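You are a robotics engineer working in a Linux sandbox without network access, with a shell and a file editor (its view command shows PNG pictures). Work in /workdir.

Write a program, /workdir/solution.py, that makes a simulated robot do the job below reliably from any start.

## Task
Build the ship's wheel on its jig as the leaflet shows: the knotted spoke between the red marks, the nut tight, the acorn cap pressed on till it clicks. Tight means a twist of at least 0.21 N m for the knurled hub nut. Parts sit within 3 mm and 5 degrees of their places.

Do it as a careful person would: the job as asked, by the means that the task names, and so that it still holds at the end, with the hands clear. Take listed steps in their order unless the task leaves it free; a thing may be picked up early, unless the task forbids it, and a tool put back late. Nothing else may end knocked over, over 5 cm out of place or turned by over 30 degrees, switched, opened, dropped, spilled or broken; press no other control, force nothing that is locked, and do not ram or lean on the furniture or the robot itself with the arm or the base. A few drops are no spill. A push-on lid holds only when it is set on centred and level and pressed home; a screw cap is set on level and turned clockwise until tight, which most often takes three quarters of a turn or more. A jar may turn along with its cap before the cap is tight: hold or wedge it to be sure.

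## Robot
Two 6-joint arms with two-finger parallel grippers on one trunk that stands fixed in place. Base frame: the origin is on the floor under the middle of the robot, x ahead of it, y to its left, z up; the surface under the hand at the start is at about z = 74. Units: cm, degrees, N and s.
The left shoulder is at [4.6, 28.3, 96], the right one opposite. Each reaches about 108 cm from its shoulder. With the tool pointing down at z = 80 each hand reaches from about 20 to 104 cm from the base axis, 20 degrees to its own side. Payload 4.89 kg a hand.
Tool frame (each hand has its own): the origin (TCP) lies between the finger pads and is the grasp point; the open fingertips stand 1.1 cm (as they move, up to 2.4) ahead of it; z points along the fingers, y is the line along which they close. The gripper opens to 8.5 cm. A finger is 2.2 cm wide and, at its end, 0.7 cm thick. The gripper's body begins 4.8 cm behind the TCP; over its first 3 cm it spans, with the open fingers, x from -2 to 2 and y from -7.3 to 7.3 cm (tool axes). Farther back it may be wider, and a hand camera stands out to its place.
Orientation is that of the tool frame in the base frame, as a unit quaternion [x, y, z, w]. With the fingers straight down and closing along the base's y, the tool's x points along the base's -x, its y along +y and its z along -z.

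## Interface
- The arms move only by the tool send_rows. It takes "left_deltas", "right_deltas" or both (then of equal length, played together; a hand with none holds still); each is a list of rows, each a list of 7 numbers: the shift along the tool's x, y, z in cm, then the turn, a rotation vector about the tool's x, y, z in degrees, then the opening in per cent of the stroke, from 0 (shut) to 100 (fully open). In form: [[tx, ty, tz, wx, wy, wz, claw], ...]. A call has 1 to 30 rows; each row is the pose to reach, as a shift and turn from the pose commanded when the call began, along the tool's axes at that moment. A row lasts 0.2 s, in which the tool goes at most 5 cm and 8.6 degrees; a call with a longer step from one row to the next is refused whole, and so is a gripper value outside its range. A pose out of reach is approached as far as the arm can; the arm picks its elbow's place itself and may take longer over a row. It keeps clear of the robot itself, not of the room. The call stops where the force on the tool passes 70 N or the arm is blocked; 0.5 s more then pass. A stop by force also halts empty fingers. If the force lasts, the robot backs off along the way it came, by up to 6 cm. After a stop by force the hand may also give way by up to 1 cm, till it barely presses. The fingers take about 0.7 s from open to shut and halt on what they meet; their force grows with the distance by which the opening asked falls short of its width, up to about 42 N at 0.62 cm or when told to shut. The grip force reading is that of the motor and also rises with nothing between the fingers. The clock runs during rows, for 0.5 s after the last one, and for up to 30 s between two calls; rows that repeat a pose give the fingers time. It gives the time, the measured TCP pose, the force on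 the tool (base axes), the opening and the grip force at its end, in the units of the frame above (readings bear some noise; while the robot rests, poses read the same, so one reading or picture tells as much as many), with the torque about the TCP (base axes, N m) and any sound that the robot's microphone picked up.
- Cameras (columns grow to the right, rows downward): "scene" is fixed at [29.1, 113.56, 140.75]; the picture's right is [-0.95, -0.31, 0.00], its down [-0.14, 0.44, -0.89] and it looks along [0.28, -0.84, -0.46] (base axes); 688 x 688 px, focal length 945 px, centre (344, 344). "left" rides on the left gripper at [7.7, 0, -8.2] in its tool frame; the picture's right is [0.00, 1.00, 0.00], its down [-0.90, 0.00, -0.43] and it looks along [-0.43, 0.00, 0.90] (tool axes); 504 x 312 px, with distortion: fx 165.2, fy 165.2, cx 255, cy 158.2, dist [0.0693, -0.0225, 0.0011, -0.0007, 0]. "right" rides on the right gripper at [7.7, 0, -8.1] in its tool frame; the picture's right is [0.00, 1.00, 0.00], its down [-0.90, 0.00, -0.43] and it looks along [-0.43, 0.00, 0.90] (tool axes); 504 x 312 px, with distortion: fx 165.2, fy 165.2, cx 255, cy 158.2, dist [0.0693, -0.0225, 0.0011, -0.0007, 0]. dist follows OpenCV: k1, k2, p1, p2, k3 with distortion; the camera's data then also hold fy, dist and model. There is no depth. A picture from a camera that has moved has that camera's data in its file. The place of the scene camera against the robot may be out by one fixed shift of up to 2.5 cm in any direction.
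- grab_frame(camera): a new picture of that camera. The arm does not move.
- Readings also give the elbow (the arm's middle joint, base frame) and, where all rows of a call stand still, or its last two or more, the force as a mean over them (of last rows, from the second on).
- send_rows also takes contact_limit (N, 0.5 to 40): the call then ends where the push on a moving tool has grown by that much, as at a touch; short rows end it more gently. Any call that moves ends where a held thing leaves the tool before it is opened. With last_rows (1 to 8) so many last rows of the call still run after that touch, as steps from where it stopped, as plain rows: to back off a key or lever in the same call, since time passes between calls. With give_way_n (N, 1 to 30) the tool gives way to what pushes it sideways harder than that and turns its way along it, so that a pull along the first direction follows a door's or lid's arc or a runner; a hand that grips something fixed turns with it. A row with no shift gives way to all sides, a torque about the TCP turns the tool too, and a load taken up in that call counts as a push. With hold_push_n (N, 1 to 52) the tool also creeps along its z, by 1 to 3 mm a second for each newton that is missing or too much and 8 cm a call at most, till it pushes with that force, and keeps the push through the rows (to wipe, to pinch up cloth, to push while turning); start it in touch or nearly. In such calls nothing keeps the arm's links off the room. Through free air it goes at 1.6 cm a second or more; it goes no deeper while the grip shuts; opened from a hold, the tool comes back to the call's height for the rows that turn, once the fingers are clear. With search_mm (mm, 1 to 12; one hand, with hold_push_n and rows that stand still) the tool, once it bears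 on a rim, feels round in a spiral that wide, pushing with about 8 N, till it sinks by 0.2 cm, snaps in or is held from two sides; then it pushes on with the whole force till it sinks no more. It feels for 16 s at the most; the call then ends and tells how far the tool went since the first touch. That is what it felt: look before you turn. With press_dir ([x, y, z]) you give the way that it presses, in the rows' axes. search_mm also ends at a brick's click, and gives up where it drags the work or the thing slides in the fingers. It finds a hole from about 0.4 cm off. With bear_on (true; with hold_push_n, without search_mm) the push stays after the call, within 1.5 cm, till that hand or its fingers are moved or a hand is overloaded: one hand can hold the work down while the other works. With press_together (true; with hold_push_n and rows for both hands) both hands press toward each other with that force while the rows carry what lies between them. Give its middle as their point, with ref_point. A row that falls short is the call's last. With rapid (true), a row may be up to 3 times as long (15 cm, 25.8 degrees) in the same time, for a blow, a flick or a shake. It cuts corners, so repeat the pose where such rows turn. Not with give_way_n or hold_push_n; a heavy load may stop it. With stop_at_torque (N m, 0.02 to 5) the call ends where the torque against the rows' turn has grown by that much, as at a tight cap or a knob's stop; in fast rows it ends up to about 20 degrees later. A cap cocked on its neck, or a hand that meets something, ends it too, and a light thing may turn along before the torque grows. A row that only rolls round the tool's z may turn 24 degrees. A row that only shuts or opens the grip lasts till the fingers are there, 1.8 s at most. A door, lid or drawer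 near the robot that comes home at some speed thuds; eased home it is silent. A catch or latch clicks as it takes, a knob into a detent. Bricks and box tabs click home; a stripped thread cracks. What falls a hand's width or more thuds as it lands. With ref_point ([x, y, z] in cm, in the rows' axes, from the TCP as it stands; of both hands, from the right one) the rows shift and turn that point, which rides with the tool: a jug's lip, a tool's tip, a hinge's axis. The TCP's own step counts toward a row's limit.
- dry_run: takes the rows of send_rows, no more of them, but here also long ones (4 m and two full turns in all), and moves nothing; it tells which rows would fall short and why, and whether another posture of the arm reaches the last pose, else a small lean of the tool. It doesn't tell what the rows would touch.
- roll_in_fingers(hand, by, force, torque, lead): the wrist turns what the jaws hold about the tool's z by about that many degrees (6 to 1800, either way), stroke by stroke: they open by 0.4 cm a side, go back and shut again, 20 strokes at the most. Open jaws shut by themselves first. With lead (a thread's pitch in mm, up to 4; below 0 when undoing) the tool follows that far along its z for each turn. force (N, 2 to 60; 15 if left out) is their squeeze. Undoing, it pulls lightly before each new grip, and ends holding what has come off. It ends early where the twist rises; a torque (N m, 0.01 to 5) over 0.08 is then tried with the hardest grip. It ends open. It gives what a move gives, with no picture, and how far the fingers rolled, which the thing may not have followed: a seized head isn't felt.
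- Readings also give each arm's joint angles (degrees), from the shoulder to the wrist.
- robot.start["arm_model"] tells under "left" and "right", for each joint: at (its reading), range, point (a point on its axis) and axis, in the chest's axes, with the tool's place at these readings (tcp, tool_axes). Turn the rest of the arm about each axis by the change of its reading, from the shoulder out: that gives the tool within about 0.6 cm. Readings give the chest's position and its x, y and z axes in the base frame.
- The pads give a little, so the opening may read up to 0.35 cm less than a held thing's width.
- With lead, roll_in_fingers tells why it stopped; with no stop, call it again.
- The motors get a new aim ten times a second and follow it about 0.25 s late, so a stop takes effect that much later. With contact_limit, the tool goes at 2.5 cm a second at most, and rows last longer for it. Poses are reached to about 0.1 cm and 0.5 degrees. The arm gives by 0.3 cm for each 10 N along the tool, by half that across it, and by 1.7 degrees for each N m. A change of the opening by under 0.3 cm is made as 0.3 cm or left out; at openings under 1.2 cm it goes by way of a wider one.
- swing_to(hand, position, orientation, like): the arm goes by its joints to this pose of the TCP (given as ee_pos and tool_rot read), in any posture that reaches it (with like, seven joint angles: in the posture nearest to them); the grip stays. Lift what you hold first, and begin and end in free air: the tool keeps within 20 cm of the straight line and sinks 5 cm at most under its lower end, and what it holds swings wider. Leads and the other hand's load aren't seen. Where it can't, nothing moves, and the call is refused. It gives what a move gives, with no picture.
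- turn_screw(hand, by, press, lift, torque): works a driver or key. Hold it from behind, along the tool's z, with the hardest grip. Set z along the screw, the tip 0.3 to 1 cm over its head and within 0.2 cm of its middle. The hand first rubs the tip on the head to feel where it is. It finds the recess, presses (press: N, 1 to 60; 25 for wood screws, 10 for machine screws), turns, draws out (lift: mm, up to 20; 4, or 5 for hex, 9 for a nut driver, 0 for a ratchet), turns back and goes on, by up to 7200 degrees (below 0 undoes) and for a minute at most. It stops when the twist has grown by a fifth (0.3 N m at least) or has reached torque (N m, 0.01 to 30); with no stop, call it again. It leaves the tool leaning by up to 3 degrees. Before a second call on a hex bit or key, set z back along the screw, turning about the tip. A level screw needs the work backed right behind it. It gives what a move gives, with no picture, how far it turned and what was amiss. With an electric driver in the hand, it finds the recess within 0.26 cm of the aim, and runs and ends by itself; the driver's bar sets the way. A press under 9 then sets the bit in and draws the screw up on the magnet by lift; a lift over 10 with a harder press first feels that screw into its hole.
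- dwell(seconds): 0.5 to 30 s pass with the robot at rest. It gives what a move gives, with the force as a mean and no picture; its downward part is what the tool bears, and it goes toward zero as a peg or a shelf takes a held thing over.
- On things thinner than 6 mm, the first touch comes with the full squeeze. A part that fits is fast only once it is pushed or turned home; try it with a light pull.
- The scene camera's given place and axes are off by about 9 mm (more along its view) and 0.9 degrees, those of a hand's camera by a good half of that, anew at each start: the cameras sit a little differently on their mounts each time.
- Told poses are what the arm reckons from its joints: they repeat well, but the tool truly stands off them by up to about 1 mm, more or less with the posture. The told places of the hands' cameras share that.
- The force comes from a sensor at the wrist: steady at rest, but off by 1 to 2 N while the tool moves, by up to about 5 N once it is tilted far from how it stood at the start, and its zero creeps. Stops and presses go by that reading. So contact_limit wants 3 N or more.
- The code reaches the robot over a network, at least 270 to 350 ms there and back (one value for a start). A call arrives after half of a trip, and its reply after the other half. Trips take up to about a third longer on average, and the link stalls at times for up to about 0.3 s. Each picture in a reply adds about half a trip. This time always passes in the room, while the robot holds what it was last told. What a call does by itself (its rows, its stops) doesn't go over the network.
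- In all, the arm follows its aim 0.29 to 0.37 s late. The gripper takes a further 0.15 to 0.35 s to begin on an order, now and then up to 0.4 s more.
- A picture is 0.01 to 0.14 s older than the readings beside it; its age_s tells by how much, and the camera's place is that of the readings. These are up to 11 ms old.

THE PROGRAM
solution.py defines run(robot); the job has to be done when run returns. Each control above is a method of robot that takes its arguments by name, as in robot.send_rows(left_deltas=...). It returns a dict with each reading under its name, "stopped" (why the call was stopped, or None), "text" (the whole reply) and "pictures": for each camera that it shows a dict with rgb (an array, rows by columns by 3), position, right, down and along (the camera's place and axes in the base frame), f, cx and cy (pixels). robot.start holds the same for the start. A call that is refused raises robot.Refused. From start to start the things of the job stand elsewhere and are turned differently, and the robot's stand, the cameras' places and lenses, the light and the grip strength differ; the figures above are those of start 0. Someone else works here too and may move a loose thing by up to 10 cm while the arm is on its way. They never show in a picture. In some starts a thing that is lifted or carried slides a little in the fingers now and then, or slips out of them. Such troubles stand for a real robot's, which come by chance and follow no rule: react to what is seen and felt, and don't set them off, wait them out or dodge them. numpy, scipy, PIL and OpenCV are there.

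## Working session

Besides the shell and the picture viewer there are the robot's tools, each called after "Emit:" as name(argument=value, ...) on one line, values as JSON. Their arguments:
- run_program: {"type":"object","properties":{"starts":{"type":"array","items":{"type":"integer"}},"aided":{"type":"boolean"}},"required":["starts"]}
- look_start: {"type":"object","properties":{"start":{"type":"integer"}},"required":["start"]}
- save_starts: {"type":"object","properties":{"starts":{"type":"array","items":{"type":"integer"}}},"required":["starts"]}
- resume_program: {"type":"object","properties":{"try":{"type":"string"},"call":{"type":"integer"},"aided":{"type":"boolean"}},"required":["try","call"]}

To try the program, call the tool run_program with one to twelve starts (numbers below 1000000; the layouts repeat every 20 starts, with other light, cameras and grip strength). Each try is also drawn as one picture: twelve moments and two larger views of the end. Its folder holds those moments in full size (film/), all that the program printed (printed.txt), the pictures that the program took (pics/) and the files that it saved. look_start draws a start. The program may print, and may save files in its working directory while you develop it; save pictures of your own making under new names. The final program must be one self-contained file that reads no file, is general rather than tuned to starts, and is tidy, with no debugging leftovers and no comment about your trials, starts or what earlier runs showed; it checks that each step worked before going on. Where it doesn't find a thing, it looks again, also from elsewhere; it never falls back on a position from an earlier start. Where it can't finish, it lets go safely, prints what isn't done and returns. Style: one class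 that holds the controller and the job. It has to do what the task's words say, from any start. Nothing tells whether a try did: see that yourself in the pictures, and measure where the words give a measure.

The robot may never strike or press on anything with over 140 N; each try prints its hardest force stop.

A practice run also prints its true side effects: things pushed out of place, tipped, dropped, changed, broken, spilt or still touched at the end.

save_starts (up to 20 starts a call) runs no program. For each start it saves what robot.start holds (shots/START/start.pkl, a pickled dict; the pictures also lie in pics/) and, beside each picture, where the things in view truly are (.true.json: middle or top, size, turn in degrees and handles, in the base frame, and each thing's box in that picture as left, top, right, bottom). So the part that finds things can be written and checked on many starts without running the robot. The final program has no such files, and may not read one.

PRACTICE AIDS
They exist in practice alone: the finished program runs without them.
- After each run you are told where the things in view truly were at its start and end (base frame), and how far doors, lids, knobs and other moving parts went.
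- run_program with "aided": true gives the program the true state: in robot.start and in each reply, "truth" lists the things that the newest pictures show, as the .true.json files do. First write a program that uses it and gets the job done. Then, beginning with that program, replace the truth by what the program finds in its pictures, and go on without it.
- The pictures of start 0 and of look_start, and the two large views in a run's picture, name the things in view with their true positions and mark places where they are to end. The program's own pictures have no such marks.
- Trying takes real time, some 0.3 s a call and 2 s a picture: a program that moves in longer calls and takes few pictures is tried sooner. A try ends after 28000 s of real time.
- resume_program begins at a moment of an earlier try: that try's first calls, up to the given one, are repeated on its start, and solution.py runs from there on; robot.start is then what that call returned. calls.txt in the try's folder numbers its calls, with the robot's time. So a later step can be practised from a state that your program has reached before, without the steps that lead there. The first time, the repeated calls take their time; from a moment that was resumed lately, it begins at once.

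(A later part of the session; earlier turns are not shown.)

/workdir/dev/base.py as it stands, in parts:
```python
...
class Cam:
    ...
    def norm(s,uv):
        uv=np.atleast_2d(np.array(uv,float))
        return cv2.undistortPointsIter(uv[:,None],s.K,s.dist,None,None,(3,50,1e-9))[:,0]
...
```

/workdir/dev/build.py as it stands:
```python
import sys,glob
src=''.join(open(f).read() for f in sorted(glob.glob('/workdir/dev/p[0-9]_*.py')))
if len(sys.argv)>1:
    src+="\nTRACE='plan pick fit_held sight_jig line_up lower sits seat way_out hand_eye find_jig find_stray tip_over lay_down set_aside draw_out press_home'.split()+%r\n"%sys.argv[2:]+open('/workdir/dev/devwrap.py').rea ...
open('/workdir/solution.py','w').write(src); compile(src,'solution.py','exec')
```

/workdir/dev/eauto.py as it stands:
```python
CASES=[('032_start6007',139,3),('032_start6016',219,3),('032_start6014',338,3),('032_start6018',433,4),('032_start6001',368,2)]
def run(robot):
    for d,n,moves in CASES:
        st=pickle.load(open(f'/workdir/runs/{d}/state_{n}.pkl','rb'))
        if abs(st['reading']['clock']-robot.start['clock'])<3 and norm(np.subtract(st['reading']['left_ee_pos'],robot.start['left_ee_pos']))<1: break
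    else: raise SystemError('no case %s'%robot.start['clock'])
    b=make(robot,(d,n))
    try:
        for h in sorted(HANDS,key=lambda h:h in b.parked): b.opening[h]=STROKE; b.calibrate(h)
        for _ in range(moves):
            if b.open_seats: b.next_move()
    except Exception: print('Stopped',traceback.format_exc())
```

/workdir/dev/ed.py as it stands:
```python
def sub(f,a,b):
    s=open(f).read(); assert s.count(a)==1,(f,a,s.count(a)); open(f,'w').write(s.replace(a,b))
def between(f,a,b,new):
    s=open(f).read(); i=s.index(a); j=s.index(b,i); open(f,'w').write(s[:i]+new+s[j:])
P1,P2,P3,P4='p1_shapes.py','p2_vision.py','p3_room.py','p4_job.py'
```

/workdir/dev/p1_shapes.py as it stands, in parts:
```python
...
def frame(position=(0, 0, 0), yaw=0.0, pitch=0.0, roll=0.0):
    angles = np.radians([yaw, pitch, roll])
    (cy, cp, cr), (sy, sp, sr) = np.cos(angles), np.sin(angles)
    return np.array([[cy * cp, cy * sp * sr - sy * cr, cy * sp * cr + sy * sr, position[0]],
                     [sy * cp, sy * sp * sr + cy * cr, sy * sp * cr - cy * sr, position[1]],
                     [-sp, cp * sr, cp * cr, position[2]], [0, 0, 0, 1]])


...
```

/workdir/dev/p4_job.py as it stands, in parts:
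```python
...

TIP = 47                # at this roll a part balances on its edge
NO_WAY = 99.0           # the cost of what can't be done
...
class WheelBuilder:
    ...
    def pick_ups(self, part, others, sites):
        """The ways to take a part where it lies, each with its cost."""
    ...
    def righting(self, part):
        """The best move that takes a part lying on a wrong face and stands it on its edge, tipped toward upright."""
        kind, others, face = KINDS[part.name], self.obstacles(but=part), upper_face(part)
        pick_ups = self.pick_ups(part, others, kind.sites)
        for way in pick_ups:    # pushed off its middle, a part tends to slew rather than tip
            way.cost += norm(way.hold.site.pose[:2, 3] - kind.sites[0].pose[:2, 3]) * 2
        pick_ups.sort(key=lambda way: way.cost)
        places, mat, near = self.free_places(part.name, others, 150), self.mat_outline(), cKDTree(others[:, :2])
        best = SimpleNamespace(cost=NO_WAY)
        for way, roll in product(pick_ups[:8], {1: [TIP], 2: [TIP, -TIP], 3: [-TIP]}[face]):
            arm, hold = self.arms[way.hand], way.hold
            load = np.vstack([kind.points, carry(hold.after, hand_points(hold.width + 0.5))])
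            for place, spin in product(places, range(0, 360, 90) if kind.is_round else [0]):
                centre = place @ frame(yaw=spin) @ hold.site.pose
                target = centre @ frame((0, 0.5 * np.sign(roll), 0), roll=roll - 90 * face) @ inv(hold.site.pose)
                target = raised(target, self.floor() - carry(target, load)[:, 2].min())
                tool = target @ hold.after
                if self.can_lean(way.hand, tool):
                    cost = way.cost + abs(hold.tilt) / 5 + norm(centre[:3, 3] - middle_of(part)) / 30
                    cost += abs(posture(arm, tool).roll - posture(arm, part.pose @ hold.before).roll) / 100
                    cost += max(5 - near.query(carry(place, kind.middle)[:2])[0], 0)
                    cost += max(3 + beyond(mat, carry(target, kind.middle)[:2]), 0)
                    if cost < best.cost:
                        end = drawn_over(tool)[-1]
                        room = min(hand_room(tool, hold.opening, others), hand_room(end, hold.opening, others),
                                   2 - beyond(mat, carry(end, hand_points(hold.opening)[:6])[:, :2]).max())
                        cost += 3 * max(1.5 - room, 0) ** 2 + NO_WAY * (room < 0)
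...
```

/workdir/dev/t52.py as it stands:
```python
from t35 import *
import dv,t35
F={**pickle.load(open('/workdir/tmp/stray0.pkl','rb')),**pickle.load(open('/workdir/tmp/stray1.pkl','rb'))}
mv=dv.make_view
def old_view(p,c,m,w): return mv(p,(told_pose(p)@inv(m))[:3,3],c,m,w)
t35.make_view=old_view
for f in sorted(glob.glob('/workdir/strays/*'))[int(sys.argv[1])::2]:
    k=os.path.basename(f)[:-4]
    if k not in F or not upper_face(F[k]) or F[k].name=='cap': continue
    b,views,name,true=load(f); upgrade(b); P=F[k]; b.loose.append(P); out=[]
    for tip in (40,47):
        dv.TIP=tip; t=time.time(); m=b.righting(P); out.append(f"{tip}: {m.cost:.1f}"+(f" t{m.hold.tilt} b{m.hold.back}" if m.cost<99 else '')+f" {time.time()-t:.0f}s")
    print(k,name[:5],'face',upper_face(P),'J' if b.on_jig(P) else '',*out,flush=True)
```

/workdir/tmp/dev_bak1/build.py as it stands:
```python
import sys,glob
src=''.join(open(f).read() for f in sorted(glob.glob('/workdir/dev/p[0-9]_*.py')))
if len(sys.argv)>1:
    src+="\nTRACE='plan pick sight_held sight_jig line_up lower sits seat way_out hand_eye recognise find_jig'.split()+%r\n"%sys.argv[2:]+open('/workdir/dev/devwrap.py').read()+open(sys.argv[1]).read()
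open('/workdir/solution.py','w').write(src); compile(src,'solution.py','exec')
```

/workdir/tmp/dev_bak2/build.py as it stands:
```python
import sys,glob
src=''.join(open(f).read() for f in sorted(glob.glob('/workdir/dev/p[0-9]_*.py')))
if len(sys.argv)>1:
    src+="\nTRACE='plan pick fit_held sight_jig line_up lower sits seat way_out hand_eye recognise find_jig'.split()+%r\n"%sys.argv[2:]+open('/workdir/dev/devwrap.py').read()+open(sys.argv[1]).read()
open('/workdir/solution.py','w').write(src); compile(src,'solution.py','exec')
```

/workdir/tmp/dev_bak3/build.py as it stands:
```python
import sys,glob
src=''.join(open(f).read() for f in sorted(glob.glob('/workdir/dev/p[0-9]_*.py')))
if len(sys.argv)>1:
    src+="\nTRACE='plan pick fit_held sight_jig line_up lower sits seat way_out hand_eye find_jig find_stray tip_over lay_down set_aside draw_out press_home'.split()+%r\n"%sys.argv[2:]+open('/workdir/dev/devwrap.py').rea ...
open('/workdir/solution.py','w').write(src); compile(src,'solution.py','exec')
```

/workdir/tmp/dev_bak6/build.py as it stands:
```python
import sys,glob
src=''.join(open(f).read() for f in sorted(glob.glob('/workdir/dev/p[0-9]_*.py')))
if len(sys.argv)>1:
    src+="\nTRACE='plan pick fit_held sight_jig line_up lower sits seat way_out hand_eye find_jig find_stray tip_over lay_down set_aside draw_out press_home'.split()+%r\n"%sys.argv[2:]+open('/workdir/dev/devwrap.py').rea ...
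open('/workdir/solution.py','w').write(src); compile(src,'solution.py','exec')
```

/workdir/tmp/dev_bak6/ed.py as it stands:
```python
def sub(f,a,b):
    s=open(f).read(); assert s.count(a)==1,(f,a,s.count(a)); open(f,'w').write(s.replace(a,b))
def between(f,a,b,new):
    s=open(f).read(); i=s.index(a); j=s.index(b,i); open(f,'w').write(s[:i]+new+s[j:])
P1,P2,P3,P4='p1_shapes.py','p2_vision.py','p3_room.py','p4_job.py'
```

```bash
cd /workdir/dev; cat > /tmp/e.py <<'E'
from ed import *
sub(P4,"TIP = 47                # at this roll a part balances on its edge",
       "TIPS = (47, 40)         # a part balances on its edge at the first roll; the second needs less room")
sub(P4,'''        for way, roll in product(pick_ups[:8], {1: [TIP], 2: [TIP, -TIP], 3: [-TIP]}[face]):
            arm, hold = self.arms[way.hand], way.hold
''','''        for tip, way, sense in product(TIPS, pick_ups[:8], {1: [1], 2: [1, -1], 3: [-1]}[face]):
            arm, hold = self.arms[way.hand], way.hold
''')
sub(P4,"frame((0, 0.5 * np.sign(roll), 0), roll=roll - 90 * face)","frame((0, 0.5 * sense, 0), roll=sense * tip - 90 * face)")
sub(P4,"cost = way.cost + abs(hold.tilt) / 5 + norm(","cost = way.cost + TIPS[0] - tip + abs(hold.tilt) / 5 + norm(")
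E
PYTHONPATH=. python3 /tmp/e.py; sed -i 's/for tip in (40,47):/for tip in (47,):/; s/dv.TIP=tip; //' t52.py; (python3 t52.py 0 & python3 t52.py 1; wait) 2>&1 | grep "king\|4004_70"; awk 'length>120' p[1-4]_*.py; python3 build.py eauto.py
```

```text
4004_70 spoke face 2  47: 15.4 t0 b0.2 2s
4012_53 king  face 3 J 47: 10.8 t0 b0 1s
4017_54 king  face 1 J 47: 11.0 t0 b0 1s
```

Emit:
resume_program(try="032_start6007", call=139, aided=true)

```text
start 6007: the program ran to its end; ended at 541 s after 101 calls; force stops 0; side effects: none; picture: runs/036_start6007/film.png
truly, at the start (base frame, cm): knotted king spoke middle [63.0, -35.0, 76.1], turned -90.0 degrees; turned wheel spoke middle [60.8, 25.2, 76.1], turned 90.0 degrees; turned wheel spoke middle [65.7, 25.0, 76.1], turned 90.0 degrees; turned wheel spoke middle [70.6, 25.4, 76.1], turned 90.0 degrees; turned wheel spoke middle [75.5, 25.2, 76.1], turned 90.0 degrees; turned wheel spoke middle [80.4, 25.0, 76.1], turned 90.0 degrees; turned wheel spoke middle [85.3, 25.4, 76.1], turned 90.0 degrees; turned wheel spoke middle [90.2, 25.2, 76.1], turned 90.0 degrees; curved rim piece middle [88.7, -26.5, 76.3], turned 0.0 degrees; curved rim piece middle [88.7, -38.5, 76.3], turned 0.0 degrees; curved rim piece middle [82.5, -26.5, 76.3], turned 0.0 degrees; curved rim piece middle [82.5, -38.5, 76.3], turned 0.0 degrees; curved rim piece middle [76.3, -26.5, 76.3], turned 0.0 degrees; curved rim piece middle [76.3, -38.5, 76.3], turned 0.0 degrees; curved rim piece middle [68.2, -25.8, 76.3], turned -14.0 degrees; curved rim piece middle [70.1, -38.5, 76.3], turned 0.0 degrees
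truly, at the end (base frame, cm): knotted king spoke middle [85.5, -5.0, 78.3], turned 0.0 degrees; turned wheel spoke middle [66.2, 23.3, 76.1], turned -60.0 degrees; turned wheel spoke middle [75.5, 4.9, 78.3], turned 90.0 degrees; turned wheel spoke middle [75.5, -14.8, 78.3], turned -90.0 degrees; turned wheel spoke middle [74.2, 18.8, 76.1], turned 93.0 degrees; turned wheel spoke middle [82.5, 2.0, 78.3], turned 45.0 degrees; turned wheel spoke middle [85.3, 25.4, 76.1], turned 90.0 degrees; turned wheel spoke middle [90.2, 25.2, 76.1], turned 90.0 degrees; curved rim piece middle [88.7, -26.5, 76.3], turned 0.0 degrees; curved rim piece middle [88.7, -38.5, 76.3], turned 0.0 degrees; curved rim piece middle [82.5, -26.5, 76.3], turned 0.0 degrees; curved rim piece middle [82.5, -38.5, 76.3], turned 0.0 degrees; curved rim piece middle [76.3, -26.5, 76.3], turned 0.0 degrees; curved rim piece middle [76.3, -38.5, 76.3], turned 0.0 degrees; curved rim piece middle [68.2, -25.8, 76.3], turned -14.0 degrees; curved rim piece middle [70.1, -38.5, 76.3], turned 0.0 degrees
```

Emit:
resume_program(try="032_start6016", call=219, aided=true)

```text
start 6016: the program ran to its end; ended at 663 s after 94 calls; force stops 0; side effects: none; picture: runs/037_start6016/film.png
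truly, at the start (base frame, cm): knotted king spoke middle [53.0, -35.0, 76.1], turned -90.0 degrees; turned wheel spoke middle [51.6, 27.0, 76.2], turned 84.0 degrees; turned wheel spoke middle [55.7, 25.0, 76.1], turned 90.0 degrees; turned wheel spoke middle [60.6, 25.4, 76.1], turned 90.0 degrees; turned wheel spoke middle [65.5, 25.2, 76.1], turned 90.0 degrees; turned wheel spoke middle [70.4, 25.0, 76.1], turned 90.0 degrees; turned wheel spoke middle [75.3, 25.4, 76.1], turned 90.0 degrees; turned wheel spoke middle [80.2, 25.2, 76.1], turned 90.0 degrees; curved rim piece middle [78.7, -26.5, 76.3], turned 0.0 degrees; curved rim piece middle [78.7, -38.5, 76.3], turned 0.0 degrees; curved rim piece middle [72.5, -26.5, 76.3], turned 0.0 degrees; curved rim piece middle [72.5, -38.5, 76.3], turned 0.0 degrees; curved rim piece middle [66.3, -26.5, 76.3], turned 0.0 degrees; curved rim piece middle [66.3, -38.5, 76.3], turned 0.0 degrees; curved rim piece middle [60.1, -26.5, 76.3], turned 0.0 degrees; curved rim piece middle [59.5, -39.8, 76.3], turned -22.0 degrees
truly, at the end (base frame, cm): knotted king spoke middle [75.4, -5.0, 78.3], turned 0.0 degrees; turned wheel spoke middle [55.6, -5.0, 78.3], turned -180.0 degrees; turned wheel spoke middle [72.5, 1.9, 78.3], turned 45.0 degrees; turned wheel spoke middle [58.6, 2.0, 78.3], turned 135.0 degrees; turned wheel spoke middle [65.5, -14.9, 78.3], turned -90.0 degrees; turned wheel spoke middle [58.5, -12.0, 78.3], turned -135.0 degrees; turned wheel spoke middle [72.5, -12.0, 78.3], turned -45.0 degrees; turned wheel spoke middle [65.5, 4.9, 78.3], turned 90.0 degrees; curved rim piece middle [78.8, -26.5, 76.3], turned 0.0 degrees; curved rim piece middle [61.6, 4.6, 78.5], turned 113.0 degrees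; curved rim piece middle [69.4, -14.6, 78.5], turned -68.0 degrees; curved rim piece middle [74.9, -1.1, 78.5], turned 23.0 degrees; curved rim piece middle [54.5, -33.9, 76.3], turned 30.0 degrees; curved rim piece middle [66.4, -38.5, 76.3], turned 0.0 degrees; curved rim piece middle [55.9, -9.0, 78.5], turned -158.0 degrees; curved rim piece middle [59.5, -39.8, 76.3], turned -22.0 degrees
```

Emit:
resume_program(try="032_start6014", call=338, aided=true)

```text
start 6014: the program ran to its end; ended at 990 s after 100 calls; force stops 0; side effects: none; picture: runs/038_start6014/film.png
truly, at the start (base frame, cm): knotted king spoke middle [73.0, -40.0, 76.1], turned -90.0 degrees; turned wheel spoke middle [70.8, 20.2, 76.1], turned 90.0 degrees; turned wheel spoke middle [75.7, 20.0, 76.1], turned 90.0 degrees; turned wheel spoke middle [80.6, 20.4, 76.1], turned 90.0 degrees; turned wheel spoke middle [85.7, 18.9, 76.1], turned 101.0 degrees; turned wheel spoke middle [90.4, 20.0, 76.1], turned 90.0 degrees; turned wheel spoke middle [95.3, 20.4, 76.1], turned 90.0 degrees; turned wheel spoke middle [100.2, 20.2, 76.1], turned 90.0 degrees; curved rim piece middle [98.7, -31.5, 76.3], turned 0.0 degrees; curved rim piece middle [98.7, -43.5, 76.3], turned 0.0 degrees; curved rim piece middle [92.5, -31.5, 76.3], turned 0.0 degrees; curved rim piece middle [92.5, -43.5, 76.3], turned 0.0 degrees; curved rim piece middle [86.3, -31.5, 76.3], turned 0.0 degrees; curved rim piece middle [86.3, -43.5, 76.3], turned 0.0 degrees; curved rim piece middle [80.1, -31.5, 76.3], turned 0.0 degrees; curved rim piece middle [80.1, -43.5, 76.3], turned 0.0 degrees
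truly, at the end (base frame, cm): knotted king spoke middle [95.5, -10.0, 78.3], turned 0.0 degrees; turned wheel spoke middle [85.5, -19.9, 78.3], turned -90.0 degrees; turned wheel spoke middle [92.5, -16.9, 78.3], turned -45.0 degrees; turned wheel spoke middle [78.5, -17.0, 78.3], turned -135.0 degrees; turned wheel spoke middle [78.4, -3.1, 78.3], turned 135.0 degrees; turned wheel spoke middle [75.5, -10.1, 78.3], turned -180.0 degrees; turned wheel spoke middle [85.4, -0.1, 78.3], turned 90.0 degrees; turned wheel spoke middle [92.4, -2.9, 78.3], turned 45.0 degrees; curved rim piece middle [85.8, -35.5, 76.3], turned 91.0 degrees; curved rim piece middle [95.0, -6.0, 78.5], turned 23.0 degrees; curved rim piece middle [81.6, -19.6, 78.5], turned -112.0 degrees; curved rim piece middle [89.4, -0.4, 78.5], turned 68.0 degrees; curved rim piece middle [75.9, -14.0, 78.5], turned -157.0 degrees; curved rim piece middle [75.9, -6.2, 78.5], turned 158.0 degrees; curved rim piece middle [89.4, -19.5, 78.5], turned -67.0 degrees; curved rim piece middle [81.4, -0.5, 78.5], turned 113.0 degrees
```

Emit:
resume_program(try="032_start6018", call=433, aided=true)

```text
start 6018: the program ran to its end; ended at 1317 s after 104 calls; force stops 0; side effects: none; picture: runs/039_start6018/film.png
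truly, at the start (base frame, cm): knotted king spoke middle [68.0, -25.0, 76.1], turned -90.0 degrees; turned wheel spoke middle [65.8, 35.2, 76.1], turned 90.0 degrees; turned wheel spoke middle [70.7, 35.0, 76.1], turned 90.0 degrees; turned wheel spoke middle [75.6, 35.4, 76.1], turned 90.0 degrees; turned wheel spoke middle [80.5, 35.2, 76.1], turned 90.0 degrees; turned wheel spoke middle [85.4, 35.0, 76.1], turned 90.0 degrees; turned wheel spoke middle [90.3, 35.4, 76.1], turned 90.0 degrees; turned wheel spoke middle [95.2, 35.2, 76.1], turned 90.0 degrees; curved rim piece middle [93.7, -16.5, 76.3], turned 0.0 degrees; curved rim piece middle [93.7, -28.5, 76.3], turned 0.0 degrees; curved rim piece middle [87.5, -16.5, 76.3], turned 0.0 degrees; curved rim piece middle [87.5, -28.5, 76.3], turned 0.0 degrees; curved rim piece middle [81.3, -16.5, 76.3], turned 0.0 degrees; curved rim piece middle [81.3, -28.5, 76.3], turned 0.0 degrees; curved rim piece middle [75.1, -16.5, 76.3], turned 0.0 degrees; curved rim piece middle [75.1, -28.5, 76.3], turned 0.0 degrees
truly, at the end (base frame, cm): knotted king spoke middle [90.5, 4.9, 78.3], turned 0.0 degrees; turned wheel spoke middle [73.5, -2.1, 78.3], turned -135.0 degrees; turned wheel spoke middle [80.5, 14.8, 78.3], turned 90.0 degrees; turned wheel spoke middle [70.6, 4.9, 78.3], turned 180.0 degrees; turned wheel spoke middle [87.5, 11.9, 78.3], turned 45.0 degrees; turned wheel spoke middle [80.5, -5.0, 78.3], turned -90.0 degrees; turned wheel spoke middle [73.5, 11.9, 78.3], turned 135.0 degrees; turned wheel spoke middle [87.5, -2.0, 78.3], turned -45.0 degrees; curved rim piece middle [90.0, 1.0, 78.5], turned -23.0 degrees; curved rim piece middle [71.0, 1.0, 78.5], turned -158.0 degrees;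 curved rim piece middle [84.5, -4.6, 78.5], turned -67.0 degrees; curved rim piece middle [70.9, 8.8, 78.5], turned 159.0 degrees; curved rim piece middle [90.0, 8.8, 78.5], turned 22.0 degrees; curved rim piece middle [76.5, 14.4, 78.5], turned 112.0 degrees; curved rim piece middle [84.5, 14.4, 78.5], turned 68.0 degrees; curved rim piece middle [76.6, -4.6, 78.5], turned -112.0 degrees
```

Emit:
resume_program(try="032_start6001", call=368, aided=true)

```text
start 6001: the program ran to its end; ended at 1173 s after 74 calls; force stops 0; side effects: none; picture: runs/040_start6001/film.png
truly, at the start (base frame, cm): knotted king spoke middle [58.0, -40.0, 76.1], turned -90.0 degrees; turned wheel spoke middle [55.8, 20.2, 76.1], turned 90.0 degrees; turned wheel spoke middle [60.7, 20.0, 76.1], turned 90.0 degrees; turned wheel spoke middle [65.6, 20.4, 76.1], turned 90.0 degrees; turned wheel spoke middle [70.5, 20.2, 76.1], turned 90.0 degrees; turned wheel spoke middle [75.4, 20.0, 76.1], turned 90.0 degrees; turned wheel spoke middle [80.3, 20.4, 76.1], turned 90.0 degrees; turned wheel spoke middle [85.2, 20.2, 76.1], turned 90.0 degrees; curved rim piece middle [83.7, -31.5, 76.3], turned 0.0 degrees; curved rim piece middle [83.7, -43.5, 76.3], turned 0.0 degrees; curved rim piece middle [77.5, -31.5, 76.3], turned 0.0 degrees; curved rim piece middle [77.5, -43.5, 76.3], turned 0.0 degrees; curved rim piece middle [71.3, -31.5, 76.3], turned 0.0 degrees; curved rim piece middle [71.3, -43.5, 76.3], turned 0.0 degrees; curved rim piece middle [65.1, -31.5, 76.3], turned 0.0 degrees; curved rim piece middle [65.1, -43.5, 76.3], turned 0.0 degrees
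truly, at the end (base frame, cm): knotted king spoke middle [80.5, -10.0, 78.3], turned 0.0 degrees; turned wheel spoke middle [60.7, -10.0, 78.3], turned -180.0 degrees; turned wheel spoke middle [70.5, -19.9, 78.3], turned -90.0 degrees; turned wheel spoke middle [63.5, -17.0, 78.3], turned -135.0 degrees; turned wheel spoke middle [63.5, -3.0, 78.3], turned 135.0 degrees; turned wheel spoke middle [77.5, -17.0, 78.3], turned -45.0 degrees; turned wheel spoke middle [70.5, -0.1, 78.3], turned 90.0 degrees; turned wheel spoke middle [77.5, -3.0, 78.3], turned 45.0 degrees; curved rim piece middle [61.0, -13.9, 78.5], turned -158.0 degrees; curved rim piece middle [80.0, -6.0, 78.5], turned 23.0 degrees; curved rim piece middle [66.4, -19.5, 78.5], turned -113.0 degrees; curved rim piece middle [74.4, -0.4, 78.5], turned 68.0 degrees; curved rim piece middle [80.1, -13.9, 78.5], turned -23.0 degrees; curved rim piece middle [61.0, -6.1, 78.5], turned 159.0 degrees; curved rim piece middle [74.5, -19.6, 78.5], turned -67.0 degrees; curved rim piece middle [66.5, -0.5, 78.5], turned 113.0 degrees
```

```bash
cd /workdir/dev; cp ../tmp/solution_031.py ../solution.py; for d in ../runs/03[6-9]_* ../runs/040_*; do echo $d; grep -E "^(find_stray|plan|pick|MOVE|Stopped|press_home|.*Error)" $d/log.txt | sed -e 's/ part=.*//; s/opening=[0-9.]* site=[^ ]* //; s/entry=(.*\]) //' | cut -c1-150; done
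```

```text
../runs/036_start6007
find_stray(spoke) -> {name=spoke pose=[61.21 29.69 76.83 y120.0 l0.3] match=0.74 count=130} 4s
plan() -> {cost=1.57 hand=left hold={face=2 turn=0 tilt=0 roll=0 back=0} target=[59.94 29.00 77.20 y120.0 l47.0] entry=None
pick(left) -> True 25s
MOVE False real 467
find_stray(spoke) -> {name=spoke pose=[59.03 28.49 76.01 y135.5 l88.4] match=0.68 count=125} 4s
plan() -> {cost=1.61 hand=left hold={face=1 turn=0 tilt=0 roll=0 back=0} target=[61.49 32.03 75.87 y-60.0 l43.0] entry=None
pick(left) -> True 28s
MOVE False real 556
find_stray(spoke) -> {name=spoke pose=[61.27 31.87 75.23 y-60.1 l0.0] match=0.75 count=145} 4s
plan() -> {cost=2.09 hand=left hold={face=0 turn=0 tilt=0 roll=0 back=0} spin=0 target=[75.50 -5.00 77.43 y44.9 l0.0]
pick(left) -> True 28s
MOVE True real 639
../runs/037_start6016
find_stray(rim piece) -> {name=rim piece pose=[67.72 -26.93 86.89 y0.3 l89.4] match=0.74 count=98} 3s
plan() -> {cost=2.62 hand=right hold={face=3 turn=0 tilt=0 roll=0 back=0} target=[48.41 -37.40 83.15 y30.0 l43.0] entry=None
pick(right) -> True 21s
MOVE False real 771
find_stray(rim piece) -> {name=rim piece pose=[45.65 -38.97 75.18 y30.1 l0.0] match=0.74 count=102} 4s
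plan() -> {cost=1.78 hand=right hold={face=0 turn=0 tilt=0 roll=0 back=0} spin=0 target=[65.44 -5.03 77.38 y-157.3 l0.0]
pick(right) -> True 19s
MOVE True real 846
plan() -> {cost=1.95 hand=right hold={face=0 turn=180 tilt=0 roll=0 back=0} spin=0 target=[65.38 -5.02 77.38 y22.7 l0.0]
pick(right) -> True 11s
MOVE True real 895
../runs/038_start6014
find_stray(rim piece) -> {name=rim piece pose=[98.41 -19.61 86.71 y-1.8 l87.6] match=0.76 count=88} 5s
plan() -> {cost=15.88 hand=right hold={face=3 turn=0 tilt=0 roll=-10 back=0.20} target=[93.78 -33.09 83.20 y31.9 l43.0] entry=None
pick(right) -> True 23s
MOVE False real 1245
find_stray(rim piece) -> {name=rim piece pose=[96.45 -30.75 85.54 y32.3 l65.3] match=0.76 count=98} 3s
plan() -> {cost=2.23 hand=right hold={face=3 turn=180 tilt=0 roll=0 back=0} target=[93.95 -33.35 83.20 y30.0 l43.0] entry=None
pick(right) -> True 20s
MOVE False real 1320
find_stray(rim piece) -> {name=rim piece pose=[90.73 -34.00 75.23 y25.0 l0.0] match=0.79 count=105} 3s
plan() -> {cost=10.61 hand=right hold={face=0 turn=180 tilt=15 roll=0 back=0} spin=0 target=[85.59 -45.76 75.23 y90.0 l0.0] entry=None
pick(right) -> True 23s
MOVE False real 1390
../runs/039_start6018
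find_stray(cap) -> {name=cap pose=[94.17 19.68 75.90 y92.3 l90.0] match=0.75 count=44} 3s
plan() -> {cost=53.63 hand=left hold={face=3 turn=90 tilt=-8 roll=-15 back=0.45} target=[91.03 28.81 76.06 y-90.0 l90.0] entry=None
pick(left) -> True 17s
MOVE False real 1942
find_stray(cap) -> {name=cap pose=[91.14 28.70 75.98 y-91.6 l90.0] match=0.82 count=37} 3s
plan() -> {cost=19.10 hand=left hold={face=3 turn=90 tilt=38 roll=0 back=0.20} target=[89.53 28.81 75.43 y-0.0 l20.0] entry=None
pick(left) -> True 14s
MOVE False real 1989
find_stray(cap) -> {name=cap pose=[89.61 28.65 75.18 y-4.2 l0.0] match=0.89 count=37} 3s
plan() -> {cost=1.79 hand=left hold={face=0 turn=0 tilt=0 roll=0 back=0} spin=330 target=[80.52 4.82 81.93 y-30.0 l0.0]
pick(left) -> True 13s
press_home(left) -> True 28s
MOVE True real 2071
../runs/040_start6001
find_stray(hub plate) -> None 30s
plan() -> {cost=1.54 hand=right hold={face=0 turn=270 tilt=0 roll=0 back=0} spin=-240 target=[70.54 -9.96 79.22 y120.0 l0.0]
pick(right) -> True 36s
MOVE True real 1275
plan() -> {cost=1.28 hand=right hold={face=0 turn=30 tilt=0 roll=0 back=0} spin=0 target=[70.53 -9.94 80.52 y0.1 l0.0]
pick(right) -> True 17s
MOVE True real 1806
```

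```bash
cd /workdir/dev; python3 build.py; md5sum ../solution.py; wc ../solution.py; ls; ls ../tmp | head -80
```

```text
8f96547cef2314ac9e1df4ed3b27cfba  ../solution.py
 1780 11752 94535 ../solution.py
__pycache__
ba.py
base.py
build.py
devwrap.py
drops.py
dv.py
e1.py
e10.py
e2.py
e3.py
e4.py
e5.py
e6.py
e7.py
e8.py
e9.py
eauto.py
ed.py
edrop.py
efull.py
egrip.py
ends.py
eres.py
eslip.py
eslip2.py
etip.py
events.py
fn.sh
geo.py
harvest.py
harvest2.py
m1.py
m2.py
m3.py
m4.py
m5.py
old.py
old_p4_v1.txt
p1_shapes.py
p2_vision.py
p3_room.py
p4_job.py
r25.sh
reach.py
summ.sh
t1.py
t10.py
t11.py
t12.py
t13.py
t14.py
t15.py
t16.py
t17.py
t18.py
t19.py
t2.py
t20.py
t21.py
t22.py
t23.py
t24.py
t25.py
t26.py
t27.py
t28.py
t29.py
t3.py
t30.py
t31.py
t32.py
t33.py
t34.py
t35.py
t36.py
t37.py
t38.py
t39.py
t4.py
t40.py
t41.py
t42.py
t43.py
t44.py
t45.py
t46.py
t47.py
t48.py
t49.py
t5.py
t50.py
t51.py
t52.py
t6.py
t7.py
t8.py
t9.py
two.sh
xlib.py
a.png
a.txt
b.pkl
b.png
b.txt
c.png
cap_032_start6013.pkl
cap_032_start6018.pkl
cases.pkl
dev_bak1
dev_bak2
dev_bak3
dev_bak4
dev_bak5
dev_bak6
er.py
found0.pkl
found1.pkl
g.pkl
g.py
g2.pkl
g3.pkl
m.png
m2.png
mont.py
sc0.png
sc12.png
sc18.png
sc6.png
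solution_031.py
stray0.pkl
stray1.pkl
z0.png
```

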